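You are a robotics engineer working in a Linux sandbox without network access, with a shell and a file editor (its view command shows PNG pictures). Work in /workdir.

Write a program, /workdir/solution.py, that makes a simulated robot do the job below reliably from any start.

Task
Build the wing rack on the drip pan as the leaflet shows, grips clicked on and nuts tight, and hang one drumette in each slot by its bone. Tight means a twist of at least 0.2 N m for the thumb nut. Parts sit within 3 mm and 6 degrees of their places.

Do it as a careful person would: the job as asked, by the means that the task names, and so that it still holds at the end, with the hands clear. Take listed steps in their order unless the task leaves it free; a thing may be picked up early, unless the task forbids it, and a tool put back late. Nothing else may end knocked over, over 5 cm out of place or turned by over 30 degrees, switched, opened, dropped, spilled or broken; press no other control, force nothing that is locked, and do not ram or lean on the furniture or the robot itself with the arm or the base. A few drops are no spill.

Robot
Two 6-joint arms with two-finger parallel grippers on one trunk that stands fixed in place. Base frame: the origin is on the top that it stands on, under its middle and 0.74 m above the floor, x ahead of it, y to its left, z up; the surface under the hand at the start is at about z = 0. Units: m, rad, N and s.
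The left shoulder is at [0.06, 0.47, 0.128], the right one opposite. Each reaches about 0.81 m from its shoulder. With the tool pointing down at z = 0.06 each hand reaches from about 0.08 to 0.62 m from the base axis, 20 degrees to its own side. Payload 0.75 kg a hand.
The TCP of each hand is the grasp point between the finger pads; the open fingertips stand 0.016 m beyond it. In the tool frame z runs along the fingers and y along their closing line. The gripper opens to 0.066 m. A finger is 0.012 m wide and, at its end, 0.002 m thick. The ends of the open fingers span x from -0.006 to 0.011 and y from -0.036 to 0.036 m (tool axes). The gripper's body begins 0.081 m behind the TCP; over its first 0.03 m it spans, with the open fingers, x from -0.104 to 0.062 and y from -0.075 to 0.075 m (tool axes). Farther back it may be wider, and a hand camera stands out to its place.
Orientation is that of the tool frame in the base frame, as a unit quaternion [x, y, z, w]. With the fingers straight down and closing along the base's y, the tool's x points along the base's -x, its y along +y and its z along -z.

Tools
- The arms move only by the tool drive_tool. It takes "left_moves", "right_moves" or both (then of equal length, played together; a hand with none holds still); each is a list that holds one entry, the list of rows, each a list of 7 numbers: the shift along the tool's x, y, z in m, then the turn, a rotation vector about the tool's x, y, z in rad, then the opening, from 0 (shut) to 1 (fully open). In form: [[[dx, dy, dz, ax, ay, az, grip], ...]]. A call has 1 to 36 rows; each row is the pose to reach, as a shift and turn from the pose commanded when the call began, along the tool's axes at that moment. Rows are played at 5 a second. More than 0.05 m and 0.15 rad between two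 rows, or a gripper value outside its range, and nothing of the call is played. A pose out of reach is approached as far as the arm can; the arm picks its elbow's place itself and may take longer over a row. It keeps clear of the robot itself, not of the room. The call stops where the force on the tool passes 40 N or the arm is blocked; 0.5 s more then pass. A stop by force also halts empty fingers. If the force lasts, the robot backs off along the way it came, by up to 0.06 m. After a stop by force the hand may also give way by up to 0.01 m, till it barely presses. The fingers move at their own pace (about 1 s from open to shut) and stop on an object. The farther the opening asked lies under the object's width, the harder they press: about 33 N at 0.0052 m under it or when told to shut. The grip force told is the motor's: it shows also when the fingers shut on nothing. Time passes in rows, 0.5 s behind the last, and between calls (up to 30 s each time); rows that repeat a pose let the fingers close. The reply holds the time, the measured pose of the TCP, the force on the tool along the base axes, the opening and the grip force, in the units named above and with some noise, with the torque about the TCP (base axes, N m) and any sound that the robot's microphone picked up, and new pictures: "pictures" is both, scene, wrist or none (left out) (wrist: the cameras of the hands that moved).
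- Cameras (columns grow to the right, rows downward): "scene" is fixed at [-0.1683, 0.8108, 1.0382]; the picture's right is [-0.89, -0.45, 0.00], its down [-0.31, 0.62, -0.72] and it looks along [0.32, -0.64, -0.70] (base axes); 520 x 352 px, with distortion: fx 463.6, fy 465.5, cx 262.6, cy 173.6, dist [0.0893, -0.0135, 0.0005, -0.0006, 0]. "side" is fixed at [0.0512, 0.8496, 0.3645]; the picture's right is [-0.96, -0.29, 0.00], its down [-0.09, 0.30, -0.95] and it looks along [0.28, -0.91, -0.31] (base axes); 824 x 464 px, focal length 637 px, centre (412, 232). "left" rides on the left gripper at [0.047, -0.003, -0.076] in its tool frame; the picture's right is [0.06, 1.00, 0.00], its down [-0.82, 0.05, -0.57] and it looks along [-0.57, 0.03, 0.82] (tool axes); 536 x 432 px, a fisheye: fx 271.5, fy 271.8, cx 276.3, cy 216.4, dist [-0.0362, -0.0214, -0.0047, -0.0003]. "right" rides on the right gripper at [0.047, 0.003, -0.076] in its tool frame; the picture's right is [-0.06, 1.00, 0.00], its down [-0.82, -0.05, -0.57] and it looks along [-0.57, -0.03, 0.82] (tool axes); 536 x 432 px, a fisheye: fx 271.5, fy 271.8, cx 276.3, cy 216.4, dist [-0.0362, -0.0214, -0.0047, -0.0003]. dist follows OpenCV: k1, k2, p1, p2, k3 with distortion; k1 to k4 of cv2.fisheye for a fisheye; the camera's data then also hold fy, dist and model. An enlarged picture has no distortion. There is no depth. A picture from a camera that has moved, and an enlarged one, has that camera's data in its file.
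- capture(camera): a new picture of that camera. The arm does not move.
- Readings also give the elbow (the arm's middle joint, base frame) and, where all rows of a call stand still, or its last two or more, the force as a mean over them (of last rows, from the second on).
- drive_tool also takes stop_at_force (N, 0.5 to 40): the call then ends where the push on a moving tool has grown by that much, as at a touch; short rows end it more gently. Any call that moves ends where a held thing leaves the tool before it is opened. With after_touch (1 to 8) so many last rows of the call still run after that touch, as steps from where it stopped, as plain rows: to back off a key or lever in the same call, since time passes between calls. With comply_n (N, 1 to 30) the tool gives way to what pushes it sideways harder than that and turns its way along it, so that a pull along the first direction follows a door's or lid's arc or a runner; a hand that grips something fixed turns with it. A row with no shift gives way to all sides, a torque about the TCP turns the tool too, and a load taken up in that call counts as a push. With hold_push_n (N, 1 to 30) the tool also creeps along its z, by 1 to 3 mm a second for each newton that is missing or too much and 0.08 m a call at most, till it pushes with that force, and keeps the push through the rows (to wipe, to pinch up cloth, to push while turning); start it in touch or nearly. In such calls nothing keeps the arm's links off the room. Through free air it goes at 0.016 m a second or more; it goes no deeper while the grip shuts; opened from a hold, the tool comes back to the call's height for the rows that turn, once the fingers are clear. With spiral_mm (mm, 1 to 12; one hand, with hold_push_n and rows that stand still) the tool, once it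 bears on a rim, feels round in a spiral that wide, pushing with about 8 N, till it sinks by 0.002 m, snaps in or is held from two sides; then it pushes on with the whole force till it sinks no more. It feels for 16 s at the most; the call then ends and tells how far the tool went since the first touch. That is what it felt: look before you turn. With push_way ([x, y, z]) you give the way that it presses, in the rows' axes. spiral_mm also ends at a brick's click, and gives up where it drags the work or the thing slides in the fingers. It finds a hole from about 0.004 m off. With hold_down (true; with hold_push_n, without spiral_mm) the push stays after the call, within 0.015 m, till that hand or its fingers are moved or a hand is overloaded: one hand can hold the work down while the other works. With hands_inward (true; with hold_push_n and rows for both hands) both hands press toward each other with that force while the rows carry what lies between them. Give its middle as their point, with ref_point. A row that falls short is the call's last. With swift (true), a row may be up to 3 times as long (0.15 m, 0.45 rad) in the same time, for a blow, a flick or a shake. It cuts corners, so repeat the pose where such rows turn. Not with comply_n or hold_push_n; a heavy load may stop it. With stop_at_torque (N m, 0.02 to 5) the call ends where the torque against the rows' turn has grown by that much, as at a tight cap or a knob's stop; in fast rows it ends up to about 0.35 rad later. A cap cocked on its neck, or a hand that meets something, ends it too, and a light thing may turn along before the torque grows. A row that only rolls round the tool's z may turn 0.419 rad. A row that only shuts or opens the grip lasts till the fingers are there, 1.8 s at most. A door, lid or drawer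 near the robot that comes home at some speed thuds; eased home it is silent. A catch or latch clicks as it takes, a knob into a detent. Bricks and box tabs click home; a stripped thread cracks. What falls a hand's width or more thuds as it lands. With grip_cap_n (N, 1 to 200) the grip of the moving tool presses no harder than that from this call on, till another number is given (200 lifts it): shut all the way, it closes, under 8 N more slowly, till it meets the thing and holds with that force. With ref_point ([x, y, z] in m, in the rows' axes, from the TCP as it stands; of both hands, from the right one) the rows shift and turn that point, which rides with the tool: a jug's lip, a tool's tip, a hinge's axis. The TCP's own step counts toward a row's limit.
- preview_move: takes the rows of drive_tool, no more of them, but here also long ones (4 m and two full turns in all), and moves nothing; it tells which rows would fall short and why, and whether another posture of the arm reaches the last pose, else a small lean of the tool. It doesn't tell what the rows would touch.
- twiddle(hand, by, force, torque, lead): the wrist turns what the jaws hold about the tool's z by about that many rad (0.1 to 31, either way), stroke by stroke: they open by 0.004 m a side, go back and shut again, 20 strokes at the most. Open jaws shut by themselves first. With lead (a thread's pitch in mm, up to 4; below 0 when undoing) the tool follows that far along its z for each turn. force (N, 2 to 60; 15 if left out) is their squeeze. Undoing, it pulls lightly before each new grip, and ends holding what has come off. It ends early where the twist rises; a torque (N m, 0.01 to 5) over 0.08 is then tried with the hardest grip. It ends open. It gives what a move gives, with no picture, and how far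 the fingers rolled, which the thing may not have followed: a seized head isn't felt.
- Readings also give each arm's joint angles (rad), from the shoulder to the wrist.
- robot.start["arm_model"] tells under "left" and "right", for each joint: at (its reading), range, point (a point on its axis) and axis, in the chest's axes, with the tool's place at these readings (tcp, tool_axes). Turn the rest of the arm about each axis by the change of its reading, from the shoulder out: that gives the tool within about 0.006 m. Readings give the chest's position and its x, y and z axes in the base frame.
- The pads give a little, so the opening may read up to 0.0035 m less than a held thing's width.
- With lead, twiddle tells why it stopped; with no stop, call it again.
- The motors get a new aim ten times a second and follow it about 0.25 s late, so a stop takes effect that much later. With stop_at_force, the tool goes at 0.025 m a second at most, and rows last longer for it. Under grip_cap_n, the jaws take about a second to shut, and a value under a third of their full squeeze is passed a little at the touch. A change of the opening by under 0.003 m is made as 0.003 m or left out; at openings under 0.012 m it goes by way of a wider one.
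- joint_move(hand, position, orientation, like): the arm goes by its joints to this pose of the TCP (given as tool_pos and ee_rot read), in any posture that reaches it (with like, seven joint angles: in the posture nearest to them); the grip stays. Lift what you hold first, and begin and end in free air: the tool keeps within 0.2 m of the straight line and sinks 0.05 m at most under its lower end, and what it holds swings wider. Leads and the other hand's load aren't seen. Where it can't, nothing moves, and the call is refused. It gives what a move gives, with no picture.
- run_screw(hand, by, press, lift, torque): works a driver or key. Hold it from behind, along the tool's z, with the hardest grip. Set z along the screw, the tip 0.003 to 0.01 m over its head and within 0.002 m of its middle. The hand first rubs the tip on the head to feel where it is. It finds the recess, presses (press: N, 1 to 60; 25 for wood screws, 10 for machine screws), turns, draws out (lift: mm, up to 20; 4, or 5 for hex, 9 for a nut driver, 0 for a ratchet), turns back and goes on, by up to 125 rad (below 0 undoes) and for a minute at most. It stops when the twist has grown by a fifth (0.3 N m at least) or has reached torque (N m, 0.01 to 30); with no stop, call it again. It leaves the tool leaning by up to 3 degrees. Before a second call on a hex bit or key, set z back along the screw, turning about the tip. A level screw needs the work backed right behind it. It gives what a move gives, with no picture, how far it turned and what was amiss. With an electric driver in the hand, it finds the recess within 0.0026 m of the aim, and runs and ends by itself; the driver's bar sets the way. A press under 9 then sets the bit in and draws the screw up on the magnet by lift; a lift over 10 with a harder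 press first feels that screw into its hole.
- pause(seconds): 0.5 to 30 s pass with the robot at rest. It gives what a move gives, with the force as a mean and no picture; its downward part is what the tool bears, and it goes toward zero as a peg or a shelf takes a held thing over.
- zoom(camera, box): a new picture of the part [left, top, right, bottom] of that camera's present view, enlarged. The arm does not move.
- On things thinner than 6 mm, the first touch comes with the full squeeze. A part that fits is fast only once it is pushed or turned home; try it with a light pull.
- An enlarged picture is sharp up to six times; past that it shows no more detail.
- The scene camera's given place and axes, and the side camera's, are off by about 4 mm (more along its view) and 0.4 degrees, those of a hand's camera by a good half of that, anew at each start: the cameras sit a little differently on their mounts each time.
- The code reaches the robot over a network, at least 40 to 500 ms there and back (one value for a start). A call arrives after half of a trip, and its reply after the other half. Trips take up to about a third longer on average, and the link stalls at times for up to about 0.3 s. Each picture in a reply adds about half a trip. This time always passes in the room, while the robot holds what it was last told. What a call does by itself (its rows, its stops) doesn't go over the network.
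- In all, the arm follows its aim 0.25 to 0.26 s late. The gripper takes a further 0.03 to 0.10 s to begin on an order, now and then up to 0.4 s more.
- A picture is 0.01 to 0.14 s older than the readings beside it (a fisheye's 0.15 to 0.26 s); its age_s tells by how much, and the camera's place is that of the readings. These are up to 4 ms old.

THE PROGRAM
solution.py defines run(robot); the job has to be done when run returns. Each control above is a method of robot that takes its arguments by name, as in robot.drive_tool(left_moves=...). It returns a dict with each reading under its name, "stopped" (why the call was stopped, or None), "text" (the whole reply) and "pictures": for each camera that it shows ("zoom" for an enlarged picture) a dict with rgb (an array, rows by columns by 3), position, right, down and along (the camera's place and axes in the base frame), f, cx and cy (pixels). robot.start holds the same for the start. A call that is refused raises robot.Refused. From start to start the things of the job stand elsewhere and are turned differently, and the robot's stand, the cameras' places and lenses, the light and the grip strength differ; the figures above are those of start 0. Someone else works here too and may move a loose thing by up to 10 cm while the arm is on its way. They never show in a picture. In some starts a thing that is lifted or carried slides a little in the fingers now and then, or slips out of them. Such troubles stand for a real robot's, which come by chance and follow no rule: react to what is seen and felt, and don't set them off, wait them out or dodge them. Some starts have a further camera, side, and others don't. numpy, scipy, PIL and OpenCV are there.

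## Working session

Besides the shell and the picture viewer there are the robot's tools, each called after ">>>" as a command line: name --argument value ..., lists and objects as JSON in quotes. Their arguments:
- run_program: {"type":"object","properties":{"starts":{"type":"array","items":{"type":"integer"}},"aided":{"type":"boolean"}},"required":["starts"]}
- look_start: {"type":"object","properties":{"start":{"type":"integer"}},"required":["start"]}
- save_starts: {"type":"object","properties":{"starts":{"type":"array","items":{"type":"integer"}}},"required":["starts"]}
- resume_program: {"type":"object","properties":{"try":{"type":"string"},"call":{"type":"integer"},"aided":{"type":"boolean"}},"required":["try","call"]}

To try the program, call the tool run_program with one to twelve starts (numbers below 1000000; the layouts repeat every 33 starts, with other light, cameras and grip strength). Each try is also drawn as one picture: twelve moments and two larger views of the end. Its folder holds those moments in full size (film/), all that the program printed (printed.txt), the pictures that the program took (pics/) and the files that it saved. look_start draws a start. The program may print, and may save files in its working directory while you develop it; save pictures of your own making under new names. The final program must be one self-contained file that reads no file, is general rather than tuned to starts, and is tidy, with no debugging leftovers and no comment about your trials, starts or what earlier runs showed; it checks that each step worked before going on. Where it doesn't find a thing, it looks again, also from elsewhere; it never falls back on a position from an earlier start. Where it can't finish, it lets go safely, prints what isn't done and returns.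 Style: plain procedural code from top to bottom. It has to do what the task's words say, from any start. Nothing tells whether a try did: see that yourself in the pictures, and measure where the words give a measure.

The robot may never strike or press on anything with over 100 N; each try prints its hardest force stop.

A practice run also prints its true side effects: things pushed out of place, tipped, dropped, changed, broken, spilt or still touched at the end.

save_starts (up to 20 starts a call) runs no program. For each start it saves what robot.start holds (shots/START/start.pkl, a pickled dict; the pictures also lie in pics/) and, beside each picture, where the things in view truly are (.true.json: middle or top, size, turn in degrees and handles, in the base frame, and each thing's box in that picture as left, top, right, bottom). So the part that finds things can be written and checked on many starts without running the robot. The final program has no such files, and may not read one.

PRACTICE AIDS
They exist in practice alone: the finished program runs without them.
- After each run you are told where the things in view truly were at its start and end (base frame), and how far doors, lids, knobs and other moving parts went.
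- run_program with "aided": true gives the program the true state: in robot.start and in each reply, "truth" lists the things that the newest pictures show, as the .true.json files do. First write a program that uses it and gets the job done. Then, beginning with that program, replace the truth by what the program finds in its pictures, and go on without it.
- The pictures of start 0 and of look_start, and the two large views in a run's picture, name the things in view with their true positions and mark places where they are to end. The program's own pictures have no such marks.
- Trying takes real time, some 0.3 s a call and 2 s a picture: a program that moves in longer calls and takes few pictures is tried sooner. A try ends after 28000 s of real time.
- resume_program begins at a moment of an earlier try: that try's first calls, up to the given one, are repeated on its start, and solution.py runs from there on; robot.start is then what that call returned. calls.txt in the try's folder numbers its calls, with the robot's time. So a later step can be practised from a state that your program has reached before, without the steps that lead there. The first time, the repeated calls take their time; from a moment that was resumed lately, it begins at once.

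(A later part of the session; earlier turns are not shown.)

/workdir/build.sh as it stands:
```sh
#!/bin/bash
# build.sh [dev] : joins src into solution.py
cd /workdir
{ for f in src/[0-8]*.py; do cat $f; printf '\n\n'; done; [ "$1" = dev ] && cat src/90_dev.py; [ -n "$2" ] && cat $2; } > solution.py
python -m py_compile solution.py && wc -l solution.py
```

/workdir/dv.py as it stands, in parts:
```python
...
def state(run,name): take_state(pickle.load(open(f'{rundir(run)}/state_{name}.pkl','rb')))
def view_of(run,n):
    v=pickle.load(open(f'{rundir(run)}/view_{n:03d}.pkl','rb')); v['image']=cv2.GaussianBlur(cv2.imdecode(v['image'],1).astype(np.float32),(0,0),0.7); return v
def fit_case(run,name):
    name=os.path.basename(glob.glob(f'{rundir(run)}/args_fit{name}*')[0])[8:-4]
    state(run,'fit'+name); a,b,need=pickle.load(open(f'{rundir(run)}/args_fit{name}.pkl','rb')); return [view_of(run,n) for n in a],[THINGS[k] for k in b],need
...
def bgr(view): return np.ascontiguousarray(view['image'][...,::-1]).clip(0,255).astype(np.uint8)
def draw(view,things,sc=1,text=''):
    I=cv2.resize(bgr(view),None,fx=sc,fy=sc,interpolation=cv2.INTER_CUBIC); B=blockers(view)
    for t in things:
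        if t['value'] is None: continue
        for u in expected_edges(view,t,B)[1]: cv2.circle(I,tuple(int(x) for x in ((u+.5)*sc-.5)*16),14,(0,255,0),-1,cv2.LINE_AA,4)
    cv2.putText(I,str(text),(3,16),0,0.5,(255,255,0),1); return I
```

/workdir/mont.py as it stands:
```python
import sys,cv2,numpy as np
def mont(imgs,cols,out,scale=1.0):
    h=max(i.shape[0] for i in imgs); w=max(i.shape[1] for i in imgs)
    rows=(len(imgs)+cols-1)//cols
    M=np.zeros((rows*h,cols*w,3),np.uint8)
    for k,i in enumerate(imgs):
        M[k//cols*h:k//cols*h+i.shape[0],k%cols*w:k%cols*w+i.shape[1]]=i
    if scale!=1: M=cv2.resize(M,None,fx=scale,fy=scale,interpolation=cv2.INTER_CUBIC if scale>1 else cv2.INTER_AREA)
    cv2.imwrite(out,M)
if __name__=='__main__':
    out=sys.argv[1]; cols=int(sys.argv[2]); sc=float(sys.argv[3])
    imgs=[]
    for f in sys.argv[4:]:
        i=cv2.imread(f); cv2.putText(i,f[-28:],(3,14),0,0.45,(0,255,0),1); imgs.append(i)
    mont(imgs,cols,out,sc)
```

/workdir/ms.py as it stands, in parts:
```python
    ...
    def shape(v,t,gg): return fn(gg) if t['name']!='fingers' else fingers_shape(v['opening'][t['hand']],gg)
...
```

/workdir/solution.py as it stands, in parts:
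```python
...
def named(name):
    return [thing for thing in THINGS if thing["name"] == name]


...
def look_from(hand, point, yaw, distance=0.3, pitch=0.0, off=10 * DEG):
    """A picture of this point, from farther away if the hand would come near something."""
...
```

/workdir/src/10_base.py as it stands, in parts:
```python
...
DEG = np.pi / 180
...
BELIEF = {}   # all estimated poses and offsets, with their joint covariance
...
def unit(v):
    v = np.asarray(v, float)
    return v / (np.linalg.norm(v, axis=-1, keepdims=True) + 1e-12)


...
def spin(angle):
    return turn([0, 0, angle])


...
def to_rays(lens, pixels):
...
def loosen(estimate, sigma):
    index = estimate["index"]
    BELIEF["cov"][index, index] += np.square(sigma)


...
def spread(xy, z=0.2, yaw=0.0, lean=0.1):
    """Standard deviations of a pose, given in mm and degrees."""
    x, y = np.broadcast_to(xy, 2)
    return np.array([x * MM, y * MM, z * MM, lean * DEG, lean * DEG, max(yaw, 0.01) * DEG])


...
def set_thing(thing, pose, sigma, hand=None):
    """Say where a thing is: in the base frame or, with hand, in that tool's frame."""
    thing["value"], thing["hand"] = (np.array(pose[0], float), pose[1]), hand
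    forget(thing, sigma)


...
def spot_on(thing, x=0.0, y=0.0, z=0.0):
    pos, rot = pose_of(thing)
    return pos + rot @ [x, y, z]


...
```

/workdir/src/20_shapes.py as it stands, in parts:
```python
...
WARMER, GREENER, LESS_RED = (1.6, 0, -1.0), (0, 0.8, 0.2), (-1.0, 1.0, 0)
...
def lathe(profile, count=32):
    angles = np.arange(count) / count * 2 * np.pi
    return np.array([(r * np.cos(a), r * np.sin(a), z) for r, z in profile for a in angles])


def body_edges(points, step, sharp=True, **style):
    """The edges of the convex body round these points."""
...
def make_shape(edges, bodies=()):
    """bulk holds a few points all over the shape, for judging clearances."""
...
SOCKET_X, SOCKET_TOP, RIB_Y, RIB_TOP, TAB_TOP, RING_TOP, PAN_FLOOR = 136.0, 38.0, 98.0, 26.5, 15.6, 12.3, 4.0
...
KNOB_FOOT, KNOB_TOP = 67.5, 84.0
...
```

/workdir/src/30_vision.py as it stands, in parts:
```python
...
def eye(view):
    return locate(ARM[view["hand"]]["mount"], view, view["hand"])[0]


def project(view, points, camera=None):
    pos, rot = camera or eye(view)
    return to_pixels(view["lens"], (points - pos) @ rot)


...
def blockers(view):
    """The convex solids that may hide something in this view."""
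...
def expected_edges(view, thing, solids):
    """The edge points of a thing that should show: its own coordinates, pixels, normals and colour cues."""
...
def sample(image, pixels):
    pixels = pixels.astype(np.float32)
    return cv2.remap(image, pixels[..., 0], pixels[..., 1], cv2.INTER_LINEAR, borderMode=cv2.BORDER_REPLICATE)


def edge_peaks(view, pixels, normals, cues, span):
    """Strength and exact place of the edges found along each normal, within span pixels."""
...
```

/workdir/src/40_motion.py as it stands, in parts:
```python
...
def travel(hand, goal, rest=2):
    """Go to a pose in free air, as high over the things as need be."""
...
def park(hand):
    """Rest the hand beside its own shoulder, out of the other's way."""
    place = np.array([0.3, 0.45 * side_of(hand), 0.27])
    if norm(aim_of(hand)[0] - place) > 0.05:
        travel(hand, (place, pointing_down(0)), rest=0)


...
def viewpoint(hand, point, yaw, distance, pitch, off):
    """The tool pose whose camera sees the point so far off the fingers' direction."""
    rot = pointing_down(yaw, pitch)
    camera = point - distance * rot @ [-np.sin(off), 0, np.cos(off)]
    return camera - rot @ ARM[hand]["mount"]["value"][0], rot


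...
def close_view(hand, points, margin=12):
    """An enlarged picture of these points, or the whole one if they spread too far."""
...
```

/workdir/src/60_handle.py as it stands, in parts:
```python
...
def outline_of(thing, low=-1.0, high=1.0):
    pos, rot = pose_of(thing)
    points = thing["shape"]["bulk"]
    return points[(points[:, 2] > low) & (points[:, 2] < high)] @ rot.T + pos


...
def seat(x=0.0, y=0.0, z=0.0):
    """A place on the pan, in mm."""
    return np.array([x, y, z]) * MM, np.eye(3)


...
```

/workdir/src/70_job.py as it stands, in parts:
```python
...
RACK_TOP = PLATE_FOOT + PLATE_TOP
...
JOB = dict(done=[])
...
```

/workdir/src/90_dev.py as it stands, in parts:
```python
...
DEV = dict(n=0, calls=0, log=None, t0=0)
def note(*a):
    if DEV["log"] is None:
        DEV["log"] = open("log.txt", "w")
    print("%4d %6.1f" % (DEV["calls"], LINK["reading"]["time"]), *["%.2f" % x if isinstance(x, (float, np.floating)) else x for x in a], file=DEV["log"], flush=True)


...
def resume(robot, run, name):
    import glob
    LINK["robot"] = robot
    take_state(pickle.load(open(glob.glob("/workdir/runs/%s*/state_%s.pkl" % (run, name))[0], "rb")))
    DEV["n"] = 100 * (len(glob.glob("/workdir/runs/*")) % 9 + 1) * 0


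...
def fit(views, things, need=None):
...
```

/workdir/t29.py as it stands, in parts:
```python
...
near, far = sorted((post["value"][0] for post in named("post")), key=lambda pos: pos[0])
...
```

```bash
cd /workdir && cut -c1-200 runs/028_start0/log.txt | grep -v "stroke\|state" | head -120
```

```text
 582  977.0 STEP left drumette 1
 582  977.0 plan drumette left cost 2.03 {'pitch': 10, 'offset': 0, 'opening': 0.038} to [105.   29.7  45.3] from [329.3 329.5   4.3]
 585  987.1 either drumette [17.8 19.7]
 585  987.1 fit 001_1 drumette 0.21 d[0. 0. 0.] r[0. 0. 0.] REJECTED
 585  987.1 LOST a drumette is not where it was
 589  991.7 fit 003_2 drumette 0.45 d[ 3.2  1.5 -0.3] r[ 1.3 -0.8  0. ] 
 589  991.7 plan drumette left cost 2.03 {'pitch': 10, 'offset': 0, 'opening': 0.038} to [105.   29.7  45.3] from [330.7 331.5   4.7]
 591  995.6 either drumette [21. 24.]
 591  995.6 fit 004_3 drumette 0.19 d[0. 0. 0.] r[0. 0. 0.] REJECTED
 591  995.6 LOST a drumette is not where it was
 595 1000.1 fit 006_4 drumette 0.44 d[ 3.   1.3 -0.7] r[ 0.9 -0.2  0. ] 
 595 1000.1 plan drumette left cost 2.03 {'pitch': 10, 'offset': 0, 'opening': 0.038} to [105.   29.7  45.3] from [330.5 331.3   4.3]
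 597 1004.3 either drumette [19.7 24.4]
 597 1004.3 fit 007_5 drumette 0.20 d[0. 0. 0.] r[0. 0. 0.] REJECTED
 597 1004.3 LOST a drumette is not where it was
 601 1008.8 fit 009_6 drumette 0.44 d[ 3.5  1.7 -0.5] r[ 1.3 -0.6  0. ] 
 601 1008.8 plan drumette left cost 2.03 {'pitch': 10, 'offset': 0, 'opening': 0.038} to [105.   29.7  45.3] from [331.  331.7   4.5]
 603 1012.6 either drumette [17.6 23.1]
 603 1012.6 fit 010_7 drumette 0.23 d[0. 0. 0.] r[0. 0. 0.] REJECTED
 603 1012.6 LOST a drumette is not where it was
 607 1017.1 fit 012_8 drumette 0.44 d[ 1.7 -1.6 -1.1] r[-1.   1.6 -0. ] 
 607 1017.1 plan drumette left cost 2.03 {'pitch': 10, 'offset': 0, 'opening': 0.038} to [105.   29.7  45.3] from [329.2 328.4   3.9]
 609 1021.0 either drumette [22.7 20.1]
 609 1021.0 fit 013_9 drumette 0.23 d[0. 0. 0.] r[0. 0. 0.] REJECTED
 609 1021.0 LOST a drumette is not where it was
 613 1025.5 fit 015_10 drumette 0.46 d[ 3.8  1.7 -0.8] r[1.4 0.  0. ] 
 613 1025.5 plan drumette left cost 2.04 {'pitch': 10, 'offset': 0, 'opening': 0.038} to [105.   29.7  45.3] from [331.3 331.7   4.2]
 615 1029.3 either drumette [20.1 22.5]
 615 1029.3 fit 016_11 drumette 0.20 d[0. 0. 0.] r[0. 0. 0.] REJECTED
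 615 1029.3 LOST a drumette is not where it was
 619 1033.8 fit 018_12 drumette 0.44 d[ 3.3  1.6 -0.9] r[1.7 0.4 0. ] 
 619 1033.8 plan drumette left cost 2.04 {'pitch': 10, 'offset': 0, 'opening': 0.038} to [105.   29.7  45.3] from [330.8 331.6   4.1]
 621 1037.8 either drumette [19.6 20.2]
 621 1037.8 fit 019_13 drumette 0.21 d[0. 0. 0.] r[0. 0. 0.] REJECTED
 621 1037.8 LOST a drumette is not where it was
 625 1042.2 fit 021_14 drumette 0.43 d[ 3.   0.7 -1. ] r[ 0.7 -0.1  0. ] 
 625 1042.2 plan drumette left cost 2.04 {'pitch': 10, 'offset': 0, 'opening': 0.038} to [105.   29.7  45.3] from [330.5 330.7   4. ]
 627 1046.0 either drumette [19.9 20.9]
 627 1046.0 fit 022_15 drumette 0.20 d[0. 0. 0.] r[0. 0. 0.] REJECTED
 627 1046.0 LOST a drumette is not where it was
 631 1050.5 fit 024_16 drumette 0.45 d[ 3.9  1.8 -0.6] r[ 1.6 -0.2  0. ] 
 631 1050.5 Traceback (most recent call last):
  File "solution.py", line 1948, in run
    _run(robot)
    ~~~~^^^^^^^
  File "solution.py", line 1959, in _run
    assemble()
    ~~~~~~~~^^
  File "solution.py", line 1843, in assemble
    step(*details)
    ~~~~^^^^^^^^^^
  File "solution.py", line 1825, in install
    raise Trouble(f"a {name} could not be brought to its place")
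<run_path>.Trouble: a drumette could not be brought to its place

 631 1050.5 end real 117.74 cpu 16.75
```

```bash
cd /workdir && cat > t52.py <<'E'
from dv import *
ims=[]
for name in ('001_1','004_3','010_7'):
    views,things,need=fit_case('028',name)
    print(views[0]['image'].shape, views[0]['lens']['f'])
    fit(views,things,0.0)
    I=draw(views[0],things); s=600/max(I.shape[:2]); ims.append(cv2.resize(I,None,fx=s,fy=s))
I=bgr(views[0]); ims[2]=cv2.resize(I,None,fx=s,fy=s)
mont(ims,3,'v/a.png',0.8)
E
python t52.py
```

```text
(536, 536, 3) 943.0
(536, 536, 3) 940.4
(536, 536, 3) 940.4
```

View /workdir/v/a.png

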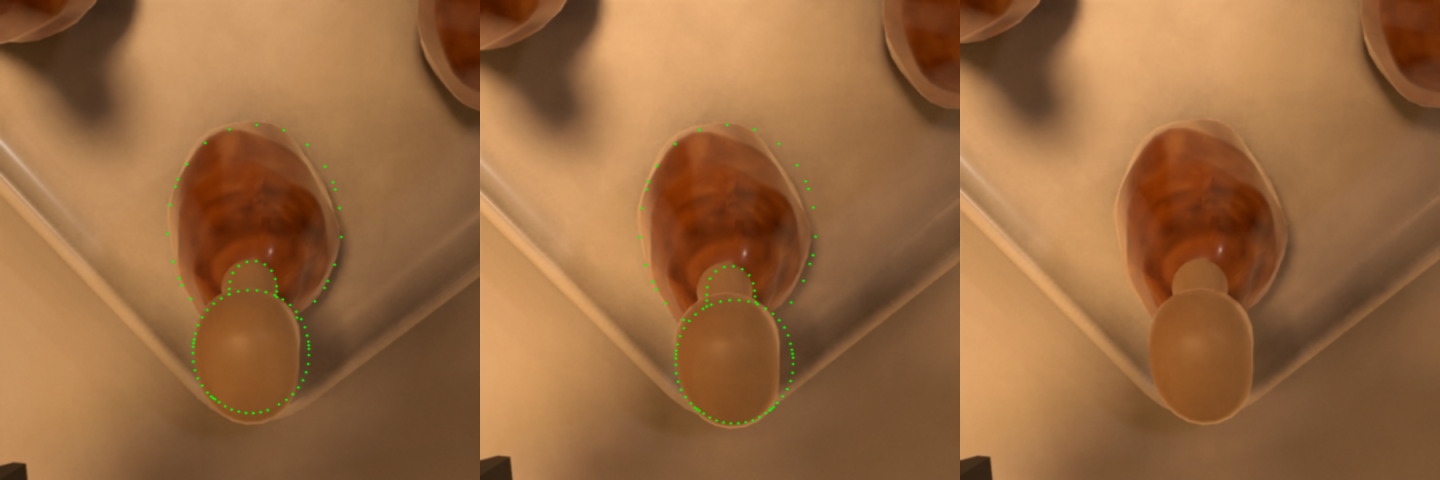

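```bash
cd /workdir && cat > x.py <<'E'
def _run(robot):
    resume(robot, "027", "fit023_19")
    nut = [n for n in named("nut") if not n["seat"]][0]
    nut["seat"] = seat(SOCKET_X, 0, RACK_TOP); JOB["done"].append("nut 2")
    park("right")
    ds = sorted([d for d in named("drumette") if d["value"][0][1] > 0], key=lambda d: -d["value"][0][0])
    hand = "left"
    for d in ds:
        p = spot_on(d, z=0.075)
        travel(hand, viewpoint(hand, p, -45 * DEG, 0.13, 0, 0))
        close_view(hand, outline_of(d), 15)
        note("top", DEV["n"], p * 1000)
    d = ds[0]
    for yaw, pitch in ((0, 30), (-45, 35), (-90, 35), (-135, 30), (-180, 15), (45, 20), (90, 15)):
        p = spot_on(d, z=0.06)
        look_from(hand, p, yaw * DEG, 0.17, pitch * DEG, 20 * DEG)
        close_view(hand, outline_of(d), 15)
        note("side", DEV["n"], yaw, pitch)
E
./build.sh dev x.py
```

```text
1971 solution.py
```

>>> resume_program --try "027_start0" --call 582

```text
start 0: the program ran to its end; ended at 1025 s after 34 calls; force stops 0; side effects: none; picture: runs/029_start0/film.png
truly, at the start (base frame, m): drip pan middle [0.373, -0.04, 0.019], turned -90.0 degrees; steam cup middle [0.094, -0.151, 0.014], turned -116.0 degrees; rack post middle [0.416, -0.235, 0.07], turned -93.0 degrees; rack post middle [0.504, -0.24, 0.07], turned -93.0 degrees; slotted rack plate middle [0.321, 0.145, 0.03], turned -90.0 degrees; glazed drumette middle [0.192, 0.358, 0.047], turned 104.0 degrees; glazed drumette middle [0.207, 0.298, 0.047], turned 171.0 degrees; glazed drumette middle [0.256, 0.374, 0.047], turned -122.0 degrees; glazed drumette middle [0.272, 0.314, 0.047], turned -55.0 degrees; glazed drumette middle [0.321, 0.391, 0.047], turned 12.0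 degrees; glazed drumette middle [0.336, 0.331, 0.047], turned 79.0 degrees; glazed drumette middle [0.285, -0.425, 0.047], turned 144.0 degrees; glazed drumette middle [0.309, -0.482, 0.047], turned -149.0 degrees; glazed drumette middle [0.346, -0.4, 0.047], turned -82.0 degrees; glazed drumette middle [0.371, -0.456, 0.047], turned -15.0 degrees; glazed drumette middle [0.407, -0.373, 0.047], turned 52.0 degrees
truly, at the end (base frame, m): drip pan middle [0.26, -0.045, 0.019], turned -89.0 degrees; steam cup middle [0.26, -0.046, 0.018], turned -146.0 degrees; rack post middle [0.396, -0.042, 0.066], turned 0.0 degrees; rack post middle [0.123, -0.048, 0.066], turned 0.0 degrees; slotted rack plate middle [0.259, -0.044, 0.121], turned -89.0 degrees; glazed drumette middle [0.192, 0.358, 0.047], turned 104.0 degrees; glazed drumette middle [0.207, 0.298, 0.047], turned 171.0 degrees; glazed drumette middle [0.256, 0.374, 0.047], turned -122.0 degrees; glazed drumette middle [0.272, 0.314, 0.047], turned -55.0 degrees; glazed drumette middle [0.321, 0.391, 0.047], turned 12.0 degrees; glazed drumette middle [0.336, 0.331, 0.047], turned 79.0 degrees; glazed drumette middle [0.285, -0.425, 0.047], turned 144.0 degrees; glazed drumette middle [0.309, -0.482, 0.047], turned -149.0 degrees; glazed drumette middle [0.346, -0.4, 0.047], turned -82.0 degrees; glazed drumette middle [0.371, -0.456, 0.047], turned -15.0 degrees; glazed drumette middle [0.407, -0.373, 0.047], turned 52.0 degrees
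```

```bash
cd /workdir && cut -c1-200 runs/029_start0/log.txt | head -30; cat > t53.py <<'E'
from dv import *
def sq(I):
    s=400/max(I.shape[:2]); return cv2.resize(I,None,fx=s,fy=s)
mont([sq(bgr(view_of('029',n))) for n in [1,2,3,4,5,6,8,10,12,14,16,18]],4,'v/a.png',0.95)
E
python t53.py
```

```text
 585  986.3 top 1 [330.2 329.9  79.3]
 587  988.3 top 2 [314.9 390.4  79.6]
 589  990.6 top 3 [266.  312.5  78.3]
 591  992.7 top 4 [251.  373.1  78.8]
 593  994.9 top 5 [200.7 295.7  81.3]
 595  997.0 top 6 [186.5 357.   79.8]
 598 1000.1 side 8 0 30
 601 1003.5 side 10 -45 35
 604 1006.8 side 12 -90 35
 607 1010.1 side 14 -135 30
 610 1013.4 side 16 -180 15
 613 1021.1 side 18 45 20
 616 1024.3 side 20 90 15
 616 1024.3 end real 79.40 cpu 1.92
 616 1024.3 state end
```

View /workdir/v/a.png

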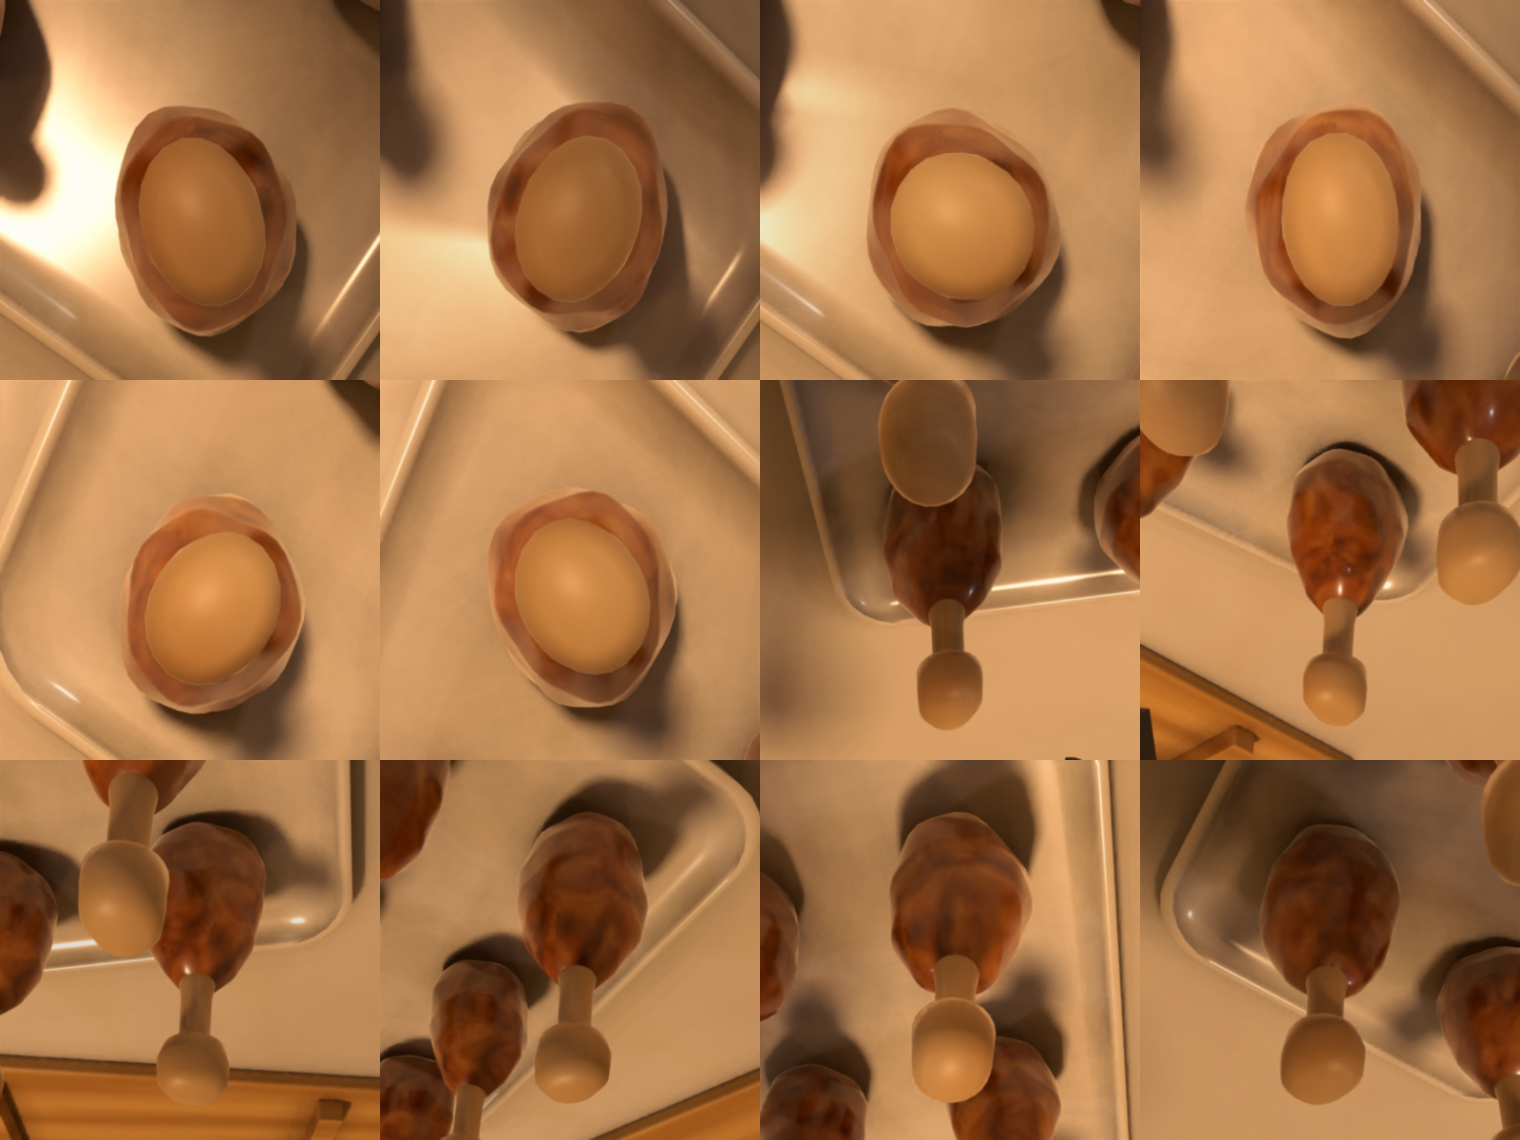

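```bash
cd /workdir && python - <<'E'
import json,glob
for s in (0,5,9):
    j=json.load(open(glob.glob(f'shots/{s}/**/*scene*.true.json',recursive=True)[0]))
    for t in (j if isinstance(j,list) else j.get('things',j)):
        if 'drum' in str(t): print(s,str(t)[:220])
E
cat > t54.py <<'E'
from dv import *
state('029','end')
ds = sorted([d for d in named("drumette") if d["value"][0][1] > 0], key=lambda d: -d["value"][0][0])
ims=[]
for n,d in zip(range(1,7),ds):
    v=view_of('029',n)
    c=spot_on(d,z=0.076); c[2]=0.0805
    g=(np.arange(400)-200)*0.1e-3
    P=np.stack(np.meshgrid(-g,-g,indexing='ij'),-1)  # row: -x, col: -y
    P=np.dstack([P[...,0]+c[0],P[...,1]+c[1],np.full((400,400),c[2])])
    I=sample(v['image'],project(v,P))[...,::-1].clip(0,255).astype(np.uint8).copy()
    for k in range(0,400,50):
        I[k,::4]=255; I[::4,k]=255
    ims.append(I)
mont(ims,3,'v/a.png',1)
E
python t54.py
```

```text
0 {'name': 'glazed drumette', 'centre': [0.192, 0.358, 0.047], 'size': [0.036, 0.036, 0.084], 'yaw': 104.0, 'tilt': 0, 'foot_top_z': [0.005, 0.089], 'box': [203, 296, 219, 321]}
0 {'name': 'glazed drumette', 'centre': [0.207, 0.298, 0.047], 'size': [0.036, 0.036, 0.084], 'yaw': 171.0, 'tilt': 0, 'foot_top_z': [0.005, 0.089], 'box': [211, 274, 218, 299]}
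0 {'name': 'glazed drumette', 'centre': [0.256, 0.374, 0.047], 'size': [0.036, 0.036, 0.084], 'yaw': -122.0, 'tilt': 0, 'foot_top_z': [0.005, 0.089], 'box': [177, 290, 193, 316]}
0 {'name': 'glazed drumette', 'centre': [0.272, 0.314, 0.047], 'size': [0.036, 0.036, 0.084], 'yaw': -55.0, 'tilt': 0, 'foot_top_z': [0.005, 0.089], 'box': [185, 269, 200, 294]}
0 {'name': 'glazed drumette', 'centre': [0.321, 0.391, 0.047], 'size': [0.036, 0.036, 0.084], 'yaw': 12.0, 'tilt': 0, 'foot_top_z': [0.005, 0.089], 'box': [151, 284, 167, 312]}
0 {'name': 'glazed drumette', 'centre': [0.336, 0.331, 0.047], 'size': [0.036, 0.036, 0.084], 'yaw': 79.0, 'tilt': 0, 'foot_top_z': [0.005, 0.089], 'box': [160, 263, 175, 289]}
0 {'name': 'glazed drumette', 'centre': [0.285, -0.425, 0.047], 'size': [0.036, 0.036, 0.084], 'yaw': 144.0, 'tilt': 0, 'foot_top_z': [0.005, 0.089], 'box': [298, 105, 309, 128]}
0 {'name': 'glazed drumette', 'centre': [0.309, -0.482, 0.047], 'size': [0.036, 0.036, 0.084], 'yaw': -149.0, 'tilt': 0, 'foot_top_z': [0.005, 0.089], 'box': [298, 94, 309, 115]}
0 {'name': 'glazed drumette', 'centre': [0.346, -0.4, 0.047], 'size': [0.036, 0.036, 0.084], 'yaw': -82.0, 'tilt': 0, 'foot_top_z': [0.005, 0.089], 'box': [279, 104, 290, 126]}
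0 {'name': 'glazed drumette', 'centre': [0.371, -0.456, 0.047], 'size': [0.036, 0.036, 0.084], 'yaw': -15.0, 'tilt': 0, 'foot_top_z': [0.005, 0.089], 'box': [280, 93, 290, 115]}
0 {'name': 'glazed drumette', 'centre': [0.407, -0.373, 0.047], 'size': [0.036, 0.036, 0.084], 'yaw': 52.0, 'tilt': 0, 'foot_top_z': [0.005, 0.089], 'box': [261, 103, 271, 125]}
5 {'name': 'glazed drumette', 'centre': [0.33, 0.499, 0.047], 'size': [0.036, 0.036, 0.084], 'yaw': 64.0, 'tilt': 0, 'foot_top_z': [0.005, 0.089], 'box': [114, 250, 130, 276]}
5 {'name': 'glazed drumette', 'centre': [0.303, 0.443, 0.047], 'size': [0.036, 0.036, 0.084], 'yaw': 131.0, 'tilt': 0, 'foot_top_z': [0.005, 0.089], 'box': [138, 243, 154, 267]}
5 {'name': 'glazed drumette', 'centre': [0.389, 0.47, 0.047], 'size': [0.036, 0.036, 0.084], 'yaw': -162.0, 'tilt': 0, 'foot_top_z': [0.005, 0.089], 'box': [110, 231, 126, 255]}
5 {'name': 'glazed drumette', 'centre': [0.362, 0.414, 0.047], 'size': [0.036, 0.036, 0.084], 'yaw': -95.0, 'tilt': 0, 'foot_top_z': [0.005, 0.089], 'box': [134, 224, 149, 249]}
5 {'name': 'glazed drumette', 'centre': [0.449, 0.441, 0.047], 'size': [0.036, 0.036, 0.084], 'yaw': -28.0, 'tilt': 0, 'foot_top_z': [0.005, 0.089], 'box': [105, 214, 121, 237]}
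5 {'name': 'glazed drumette', 'centre': [0.422, 0.386, 0.047], 'size': [0.036, 0.036, 0.084], 'yaw': 39.0, 'tilt': 0, 'foot_top_z': [0.005, 0.089], 'box': [129, 206, 143, 231]}
5 {'name': 'glazed drumette', 'centre': [0.26, -0.303, 0.047], 'size': [0.036, 0.036, 0.084], 'yaw': 125.0, 'tilt': 0, 'foot_top_z': [0.005, 0.089], 'box': [321, 117, 334, 139]}
5 {'name': 'glazed drumette', 'centre': [0.264, -0.365, 0.047], 'size': [0.036, 0.036, 0.084], 'yaw': -168.0, 'tilt': 0, 'foot_top_z': [0.005, 0.089], 'box': [331, 108, 342, 130]}
5 {'name': 'glazed drumette', 'centre': [0.326, -0.299, 0.047], 'size': [0.036, 0.036, 0.084], 'yaw': -101.0, 'tilt': 0, 'foot_top_z': [0.005, 0.089], 'box': [306, 109, 317, 132]}
5 {'name': 'glazed drumette', 'centre': [0.33, -0.361, 0.047], 'size': [0.036, 0.036, 0.084], 'yaw': -34.0, 'tilt': 0, 'foot_top_z': [0.005, 0.089], 'box': [316, 101, 326, 123]}
5 {'name': 'glazed drumette', 'centre': [0.392, -0.294, 0.047], 'size': [0.036, 0.036, 0.084], 'yaw': 33.0, 'tilt': 0, 'foot_top_z': [0.005, 0.089], 'box': [291, 102, 301, 124]}
9 {'name': 'glazed drumette', 'centre': [0.241, 0.505, 0.047], 'size': [0.036, 0.036, 0.084], 'yaw': 72.0, 'tilt': 0, 'foot_top_z': [0.005, 0.089], 'box': [138, 280, 154, 304]}
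9 {'name': 'glazed drumette', 'centre': [0.221, 0.445, 0.047], 'size': [0.036, 0.036, 0.084], 'yaw': 139.0, 'tilt': 0, 'foot_top_z': [0.005, 0.089], 'box': [159, 266, 174, 289]}
9 {'name': 'glazed drumette', 'centre': [0.303, 0.484, 0.047], 'size': [0.036, 0.036, 0.084], 'yaw': -154.0, 'tilt': 0, 'foot_top_z': [0.005, 0.089], 'box': [124, 262, 139, 286]}
9 {'name': 'glazed drumette', 'centre': [0.285, 0.424, 0.047], 'size': [0.036, 0.036, 0.084], 'yaw': -87.0, 'tilt': 0, 'foot_top_z': [0.005, 0.089], 'box': [145, 249, 161, 271]}
9 {'name': 'glazed drumette', 'centre': [0.367, 0.464, 0.047], 'size': [0.036, 0.036, 0.084], 'yaw': -20.0, 'tilt': 0, 'foot_top_z': [0.005, 0.089], 'box': [110, 246, 127, 268]}
9 {'name': 'glazed drumette', 'centre': [0.348, 0.405, 0.047], 'size': [0.036, 0.036, 0.084], 'yaw': 47.0, 'tilt': 0, 'foot_top_z': [0.005, 0.089], 'box': [132, 232, 147, 255]}
9 {'name': 'glazed drumette', 'centre': [0.147, -0.258, 0.047], 'size': [0.036, 0.036, 0.084], 'yaw': 112.0, 'tilt': 0, 'foot_top_z': [0.005, 0.089], 'box': [307, 113, 318, 134]}
9 {'name': 'glazed drumette', 'centre': [0.138, -0.32, 0.047], 'size': [0.036, 0.036, 0.084], 'yaw': 179.0, 'tilt': 0, 'foot_top_z': [0.005, 0.089], 'box': [317, 102, 328, 124]}
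9 {'name': 'glazed drumette', 'centre': [0.213, -0.269, 0.047], 'size': [0.036, 0.036, 0.084], 'yaw': -114.0, 'tilt': 0, 'foot_top_z': [0.005, 0.089], 'box': [292, 104, 303, 125]}
9 {'name': 'glazed drumette', 'centre': [0.204, -0.33, 0.047], 'size': [0.036, 0.036, 0.084], 'yaw': -47.0, 'tilt': 0, 'foot_top_z': [0.005, 0.089], 'box': [302, 94, 313, 116]}
9 {'name': 'glazed drumette', 'centre': [0.279, -0.278, 0.047], 'size': [0.036, 0.036, 0.084], 'yaw': 20.0, 'tilt': 0, 'foot_top_z': [0.005, 0.089], 'box': [277, 95, 287, 117]}
```

View /workdir/v/a.png

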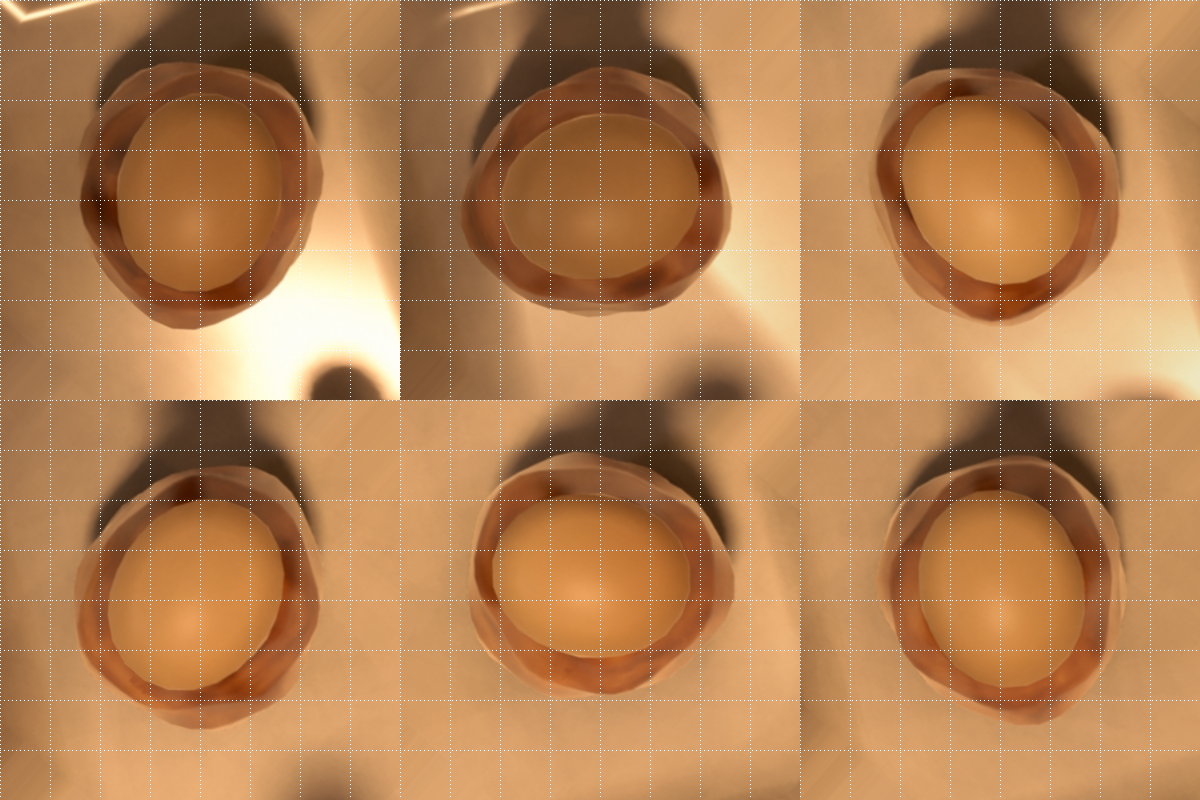

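```bash
cd /workdir && cat > t55.py <<'E'
from dv import *
from scipy.optimize import minimize
state('029','end')
ds = sorted([d for d in named("drumette") if d["value"][0][1] > 0], key=lambda d: -d["value"][0][0])
yaws=[79,12,-55,-122,171,104]
def shape(p,meat_on=True):
    a,b,nr=p[:3]
    knob=lathe([(p[3],p[4]),(p[5],p[6]),(0.98,p[7]),(1,p[8]),(p[9],p[10]),(p[11],p[12]),(0.25,84)],24)*[a,b,1]
    neck=lathe([(nr,48),(nr,KNOB_FOOT)],16)
    meat=lathe([(p[13], 0), (p[14], 5), (p[15], 12), (p[16], 22), (p[17], 32), (p[18], 41), (5.5, 48)], 20)*[1,p[19],1]
    return make_shape([body_edges(meat, 3, sharp=False, cue=GREENER), body_edges(neck, 2, sharp=False), body_edges(knob, 1.2, sharp=False)], [meat, neck, knob])
p=np.array([10,8.15,4.3, .55,68,.86,69.8,73,76.5,.92,80,.68,82.6, 10,15,17.7,18,15.8,11,0.9])
S=shape(p)
for d,y in zip(ds,yaws):
    d['shape']=S; set_thing(d,(d['value'][0]*[1,1,0]+[0,0,.005],spin((y-90)*DEG)),spread(3,1,3,0.3))
ns=[1,8,10,12,14,16,18,20]
views=[view_of('029',n) for n in ns]
print(fit(views,ds[:1],0.0), ds[0]['value'][0]*1000)
ims=[]
for v in views:
    keep=ds[0]['value']; cov=BELIEF['cov'].copy(); vals=[e['value'] for e in BELIEF['estimates']]
    loosen(ds[0],spread(.7,.3,1,.1)); s=fit([v],ds[:1],0.0)
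    I=draw(v,ds[:1],2,s); c=(project(v,spot_on(ds[0],z=.05))*2).astype(int); I=I[max(c[1]-420,0):c[1]+420,max(c[0]-260,0):c[0]+260]; ims.append(cv2.resize(I,(390,630)))
    BELIEF['cov']=cov
    for e,x in zip(BELIEF['estimates'],vals): e['value']=x
mont(ims,4,'v/a.png',1)
E
python t55.py
```

```text
[0.3] [330.59 330.06   5.49]
```

View /workdir/v/a.png

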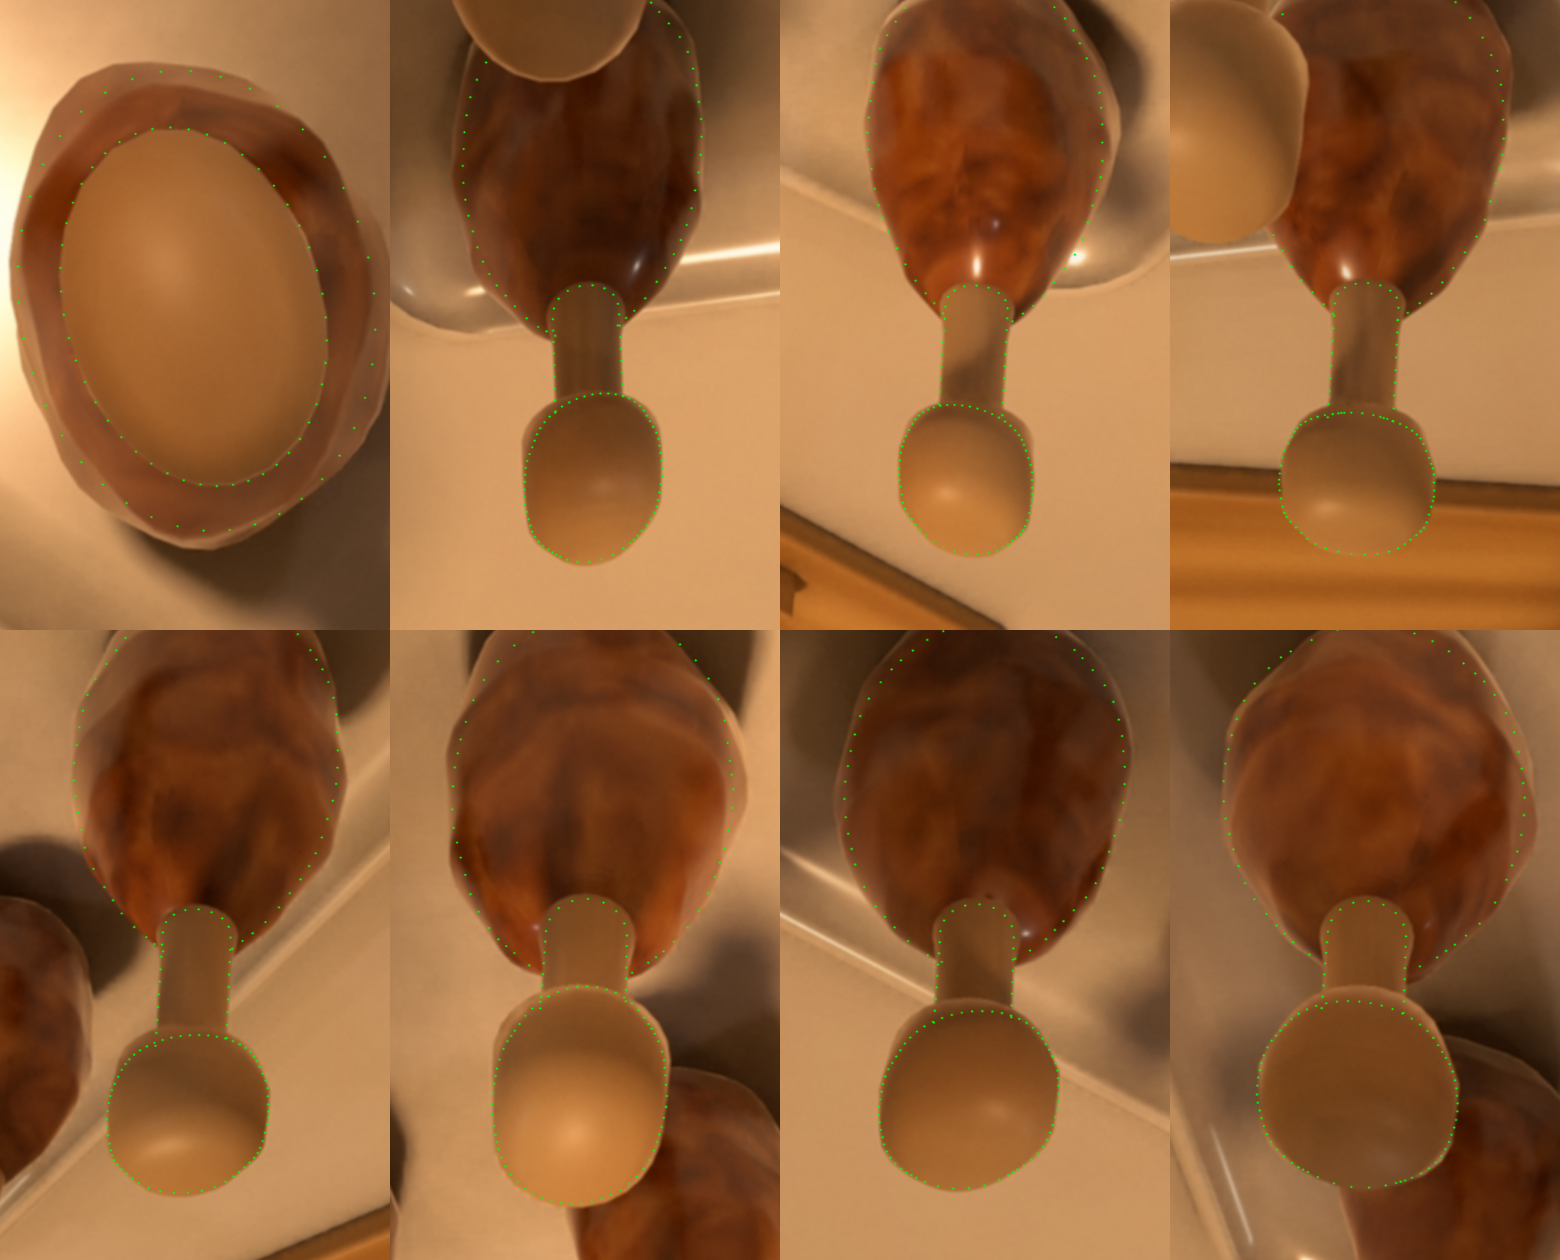

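```bash
cd /workdir && cat > t56.py <<'E'
from dv import *
from scipy.optimize import least_squares
state('029','end')
ds = sorted([d for d in named("drumette") if d["value"][0][1] > 0], key=lambda d: -d["value"][0][0])
yaws=[79,12,-55,-122,171,104]
def oval(rings,n=24):
    t=np.arange(n)/n*2*np.pi
    return np.array([(a*np.cos(x),b*np.sin(x),z) for a,b,z in rings for x in t])
K=np.array([(7.6,7.3,68),(9.3,8.1,71.5),(10,8.15,76.5),(9.2,7.5,80),(6.8,5.5,82.6),(2.5,2,84)])
M=np.array([(10,9.5,0),(15.5,14.3,5),(18.3,16.7,12),(18.7,17,22),(16.4,15,32),(11.6,10.7,41),(5.8,5.8,48)])
def shape(K,M):
    knob,meat,neck=oval(K),oval(M,20),lathe([(4.7,48),(4.3,KNOB_FOOT)],16)
    return make_shape([body_edges(meat, 3, sharp=False, cue=GREENER), body_edges(neck, 2, sharp=False), body_edges(knob, 1.2, sharp=False)], [meat, neck, knob])
S=shape(K,M)
for d,y in zip(ds,yaws):
    d['shape']=S; set_thing(d,(d['value'][0]*[1,1,0]+[0,0,.005],spin((y-90)*DEG)),spread(3,.3,2,0.3))
ns=[1,8,10,12,14,16,18,20]
views=[view_of('029',n) for n in ns]
print(fit(views,ds[:1],0.0), ds[0]['value'][0]*1000)
d=ds[0]
for it in range(3):
    planes=[]; ims=[]
    for v in views:
        cov=BELIEF['cov'].copy(); vals=[e['value'] for e in BELIEF['estimates']]
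        loosen(d,spread(.5,.2,1,.1)); s=fit([v],[d],0.0)
        own,px,nn,cues=expected_edges(v,d,blockers(v))
        st,pl=edge_peaks(v,px,nn,cues,12); near=st*np.exp(-.5*(pl/6)**2); k=near.argmax(1); r=np.arange(len(k))
        pos,rot=eye(v); P,R=d['value']
        for o,u,n,w,e in zip(own,px,nn,near[r,k],pl[r,k]):
            if w>0.15 and (o[2]>0.0678 or o[2]<0.0475):
                u=u+n*e; a,b,c=to_rays(v['lens'],[u,u+n[::-1]*[-1,1],u+n])@rot.T
                N=unit(np.cross(a,b)); N*=np.sign(N@(c-a)); planes.append((o[2]>.06,*(N@R),N@(pos-P)*1000,w))
        I=draw(v,[d],2,s); c=(project(v,spot_on(d,z=.05))*2).astype(int); I=I[max(c[1]-420,0):c[1]+420,max(c[0]-260,0):c[0]+260]; ims.append(cv2.resize(I,(390,630)))
        BELIEF['cov']=cov
        for e,x in zip(BELIEF['estimates'],vals): e['value']=x
    planes=np.array(planes); out=[]
    for flag,X in ((1,K),(0,M)):
        Q=planes[planes[:,0]==flag]
        def res(x):
            Y=x.reshape(-1,3); h=(np.hypot(Q[:,[1]]*Y[:,0],Q[:,[2]]*Y[:,1])+Q[:,[3]]*Y[:,2]).max(1)
            return np.r_[(h-Q[:,4])*Q[:,5],(x-X.ravel())*0.15]
        r=least_squares(res,X.ravel(),loss='soft_l1',f_scale=.2); out.append(r.x.reshape(-1,3)); print(np.std(r.fun[:len(Q)]/Q[:,5]),len(Q))
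    K,M=out; print(K.round(1).tolist(),M.round(1).tolist())
    for x in ds: x['shape']=shape(K,M)
mont(ims,4,'v/a.png',.8)
E
python t56.py
```

```text
[0.36] [330.4  329.79   5.26]
0.17842720655891903 513
0.5672820592032036 379
[[7.8, 7.7, 68.5], [9.5, 8.2, 71.9], [9.9, 8.2, 76.2], [9.2, 7.6, 80.0], [6.5, 5.3, 83.2], [2.5, 2.0, 84.0]] [[10.0, 9.5, 0.0], [15.3, 14.0, 4.5], [17.6, 16.3, 10.6], [18.4, 16.8, 21.3], [16.2, 14.8, 31.4], [11.4, 10.8, 40.8], [6.0, 5.3, 48.0]]
0.1784664121936405 512
0.5772058322986298 383
[[7.9, 8.0, 68.9], [9.1, 8.3, 71.3], [9.9, 8.2, 75.2], [9.4, 7.7, 80.0], [6.5, 5.3, 83.3], [2.5, 2.0, 84.0]] [[10.0, 9.5, 0.0], [15.2, 13.9, 4.2], [17.4, 16.1, 10.0], [18.2, 16.8, 20.4], [16.1, 14.4, 31.5], [11.6, 10.9, 40.7], [6.0, 5.4, 48.1]]
0.15361575378055028 504
0.5628219537826133 379
[[8.2, 8.3, 69.3], [9.0, 8.4, 71.3], [10.0, 8.2, 74.9], [9.4, 7.7, 80.0], [6.7, 5.5, 83.2], [2.5, 2.0, 84.0]] [[10.0, 9.5, 0.0], [15.1, 13.7, 4.2], [17.2, 16.0, 9.9], [18.1, 16.8, 20.2], [16.1, 14.4, 31.5], [11.7, 11.0, 40.6], [6.0, 5.6, 48.3]]
```

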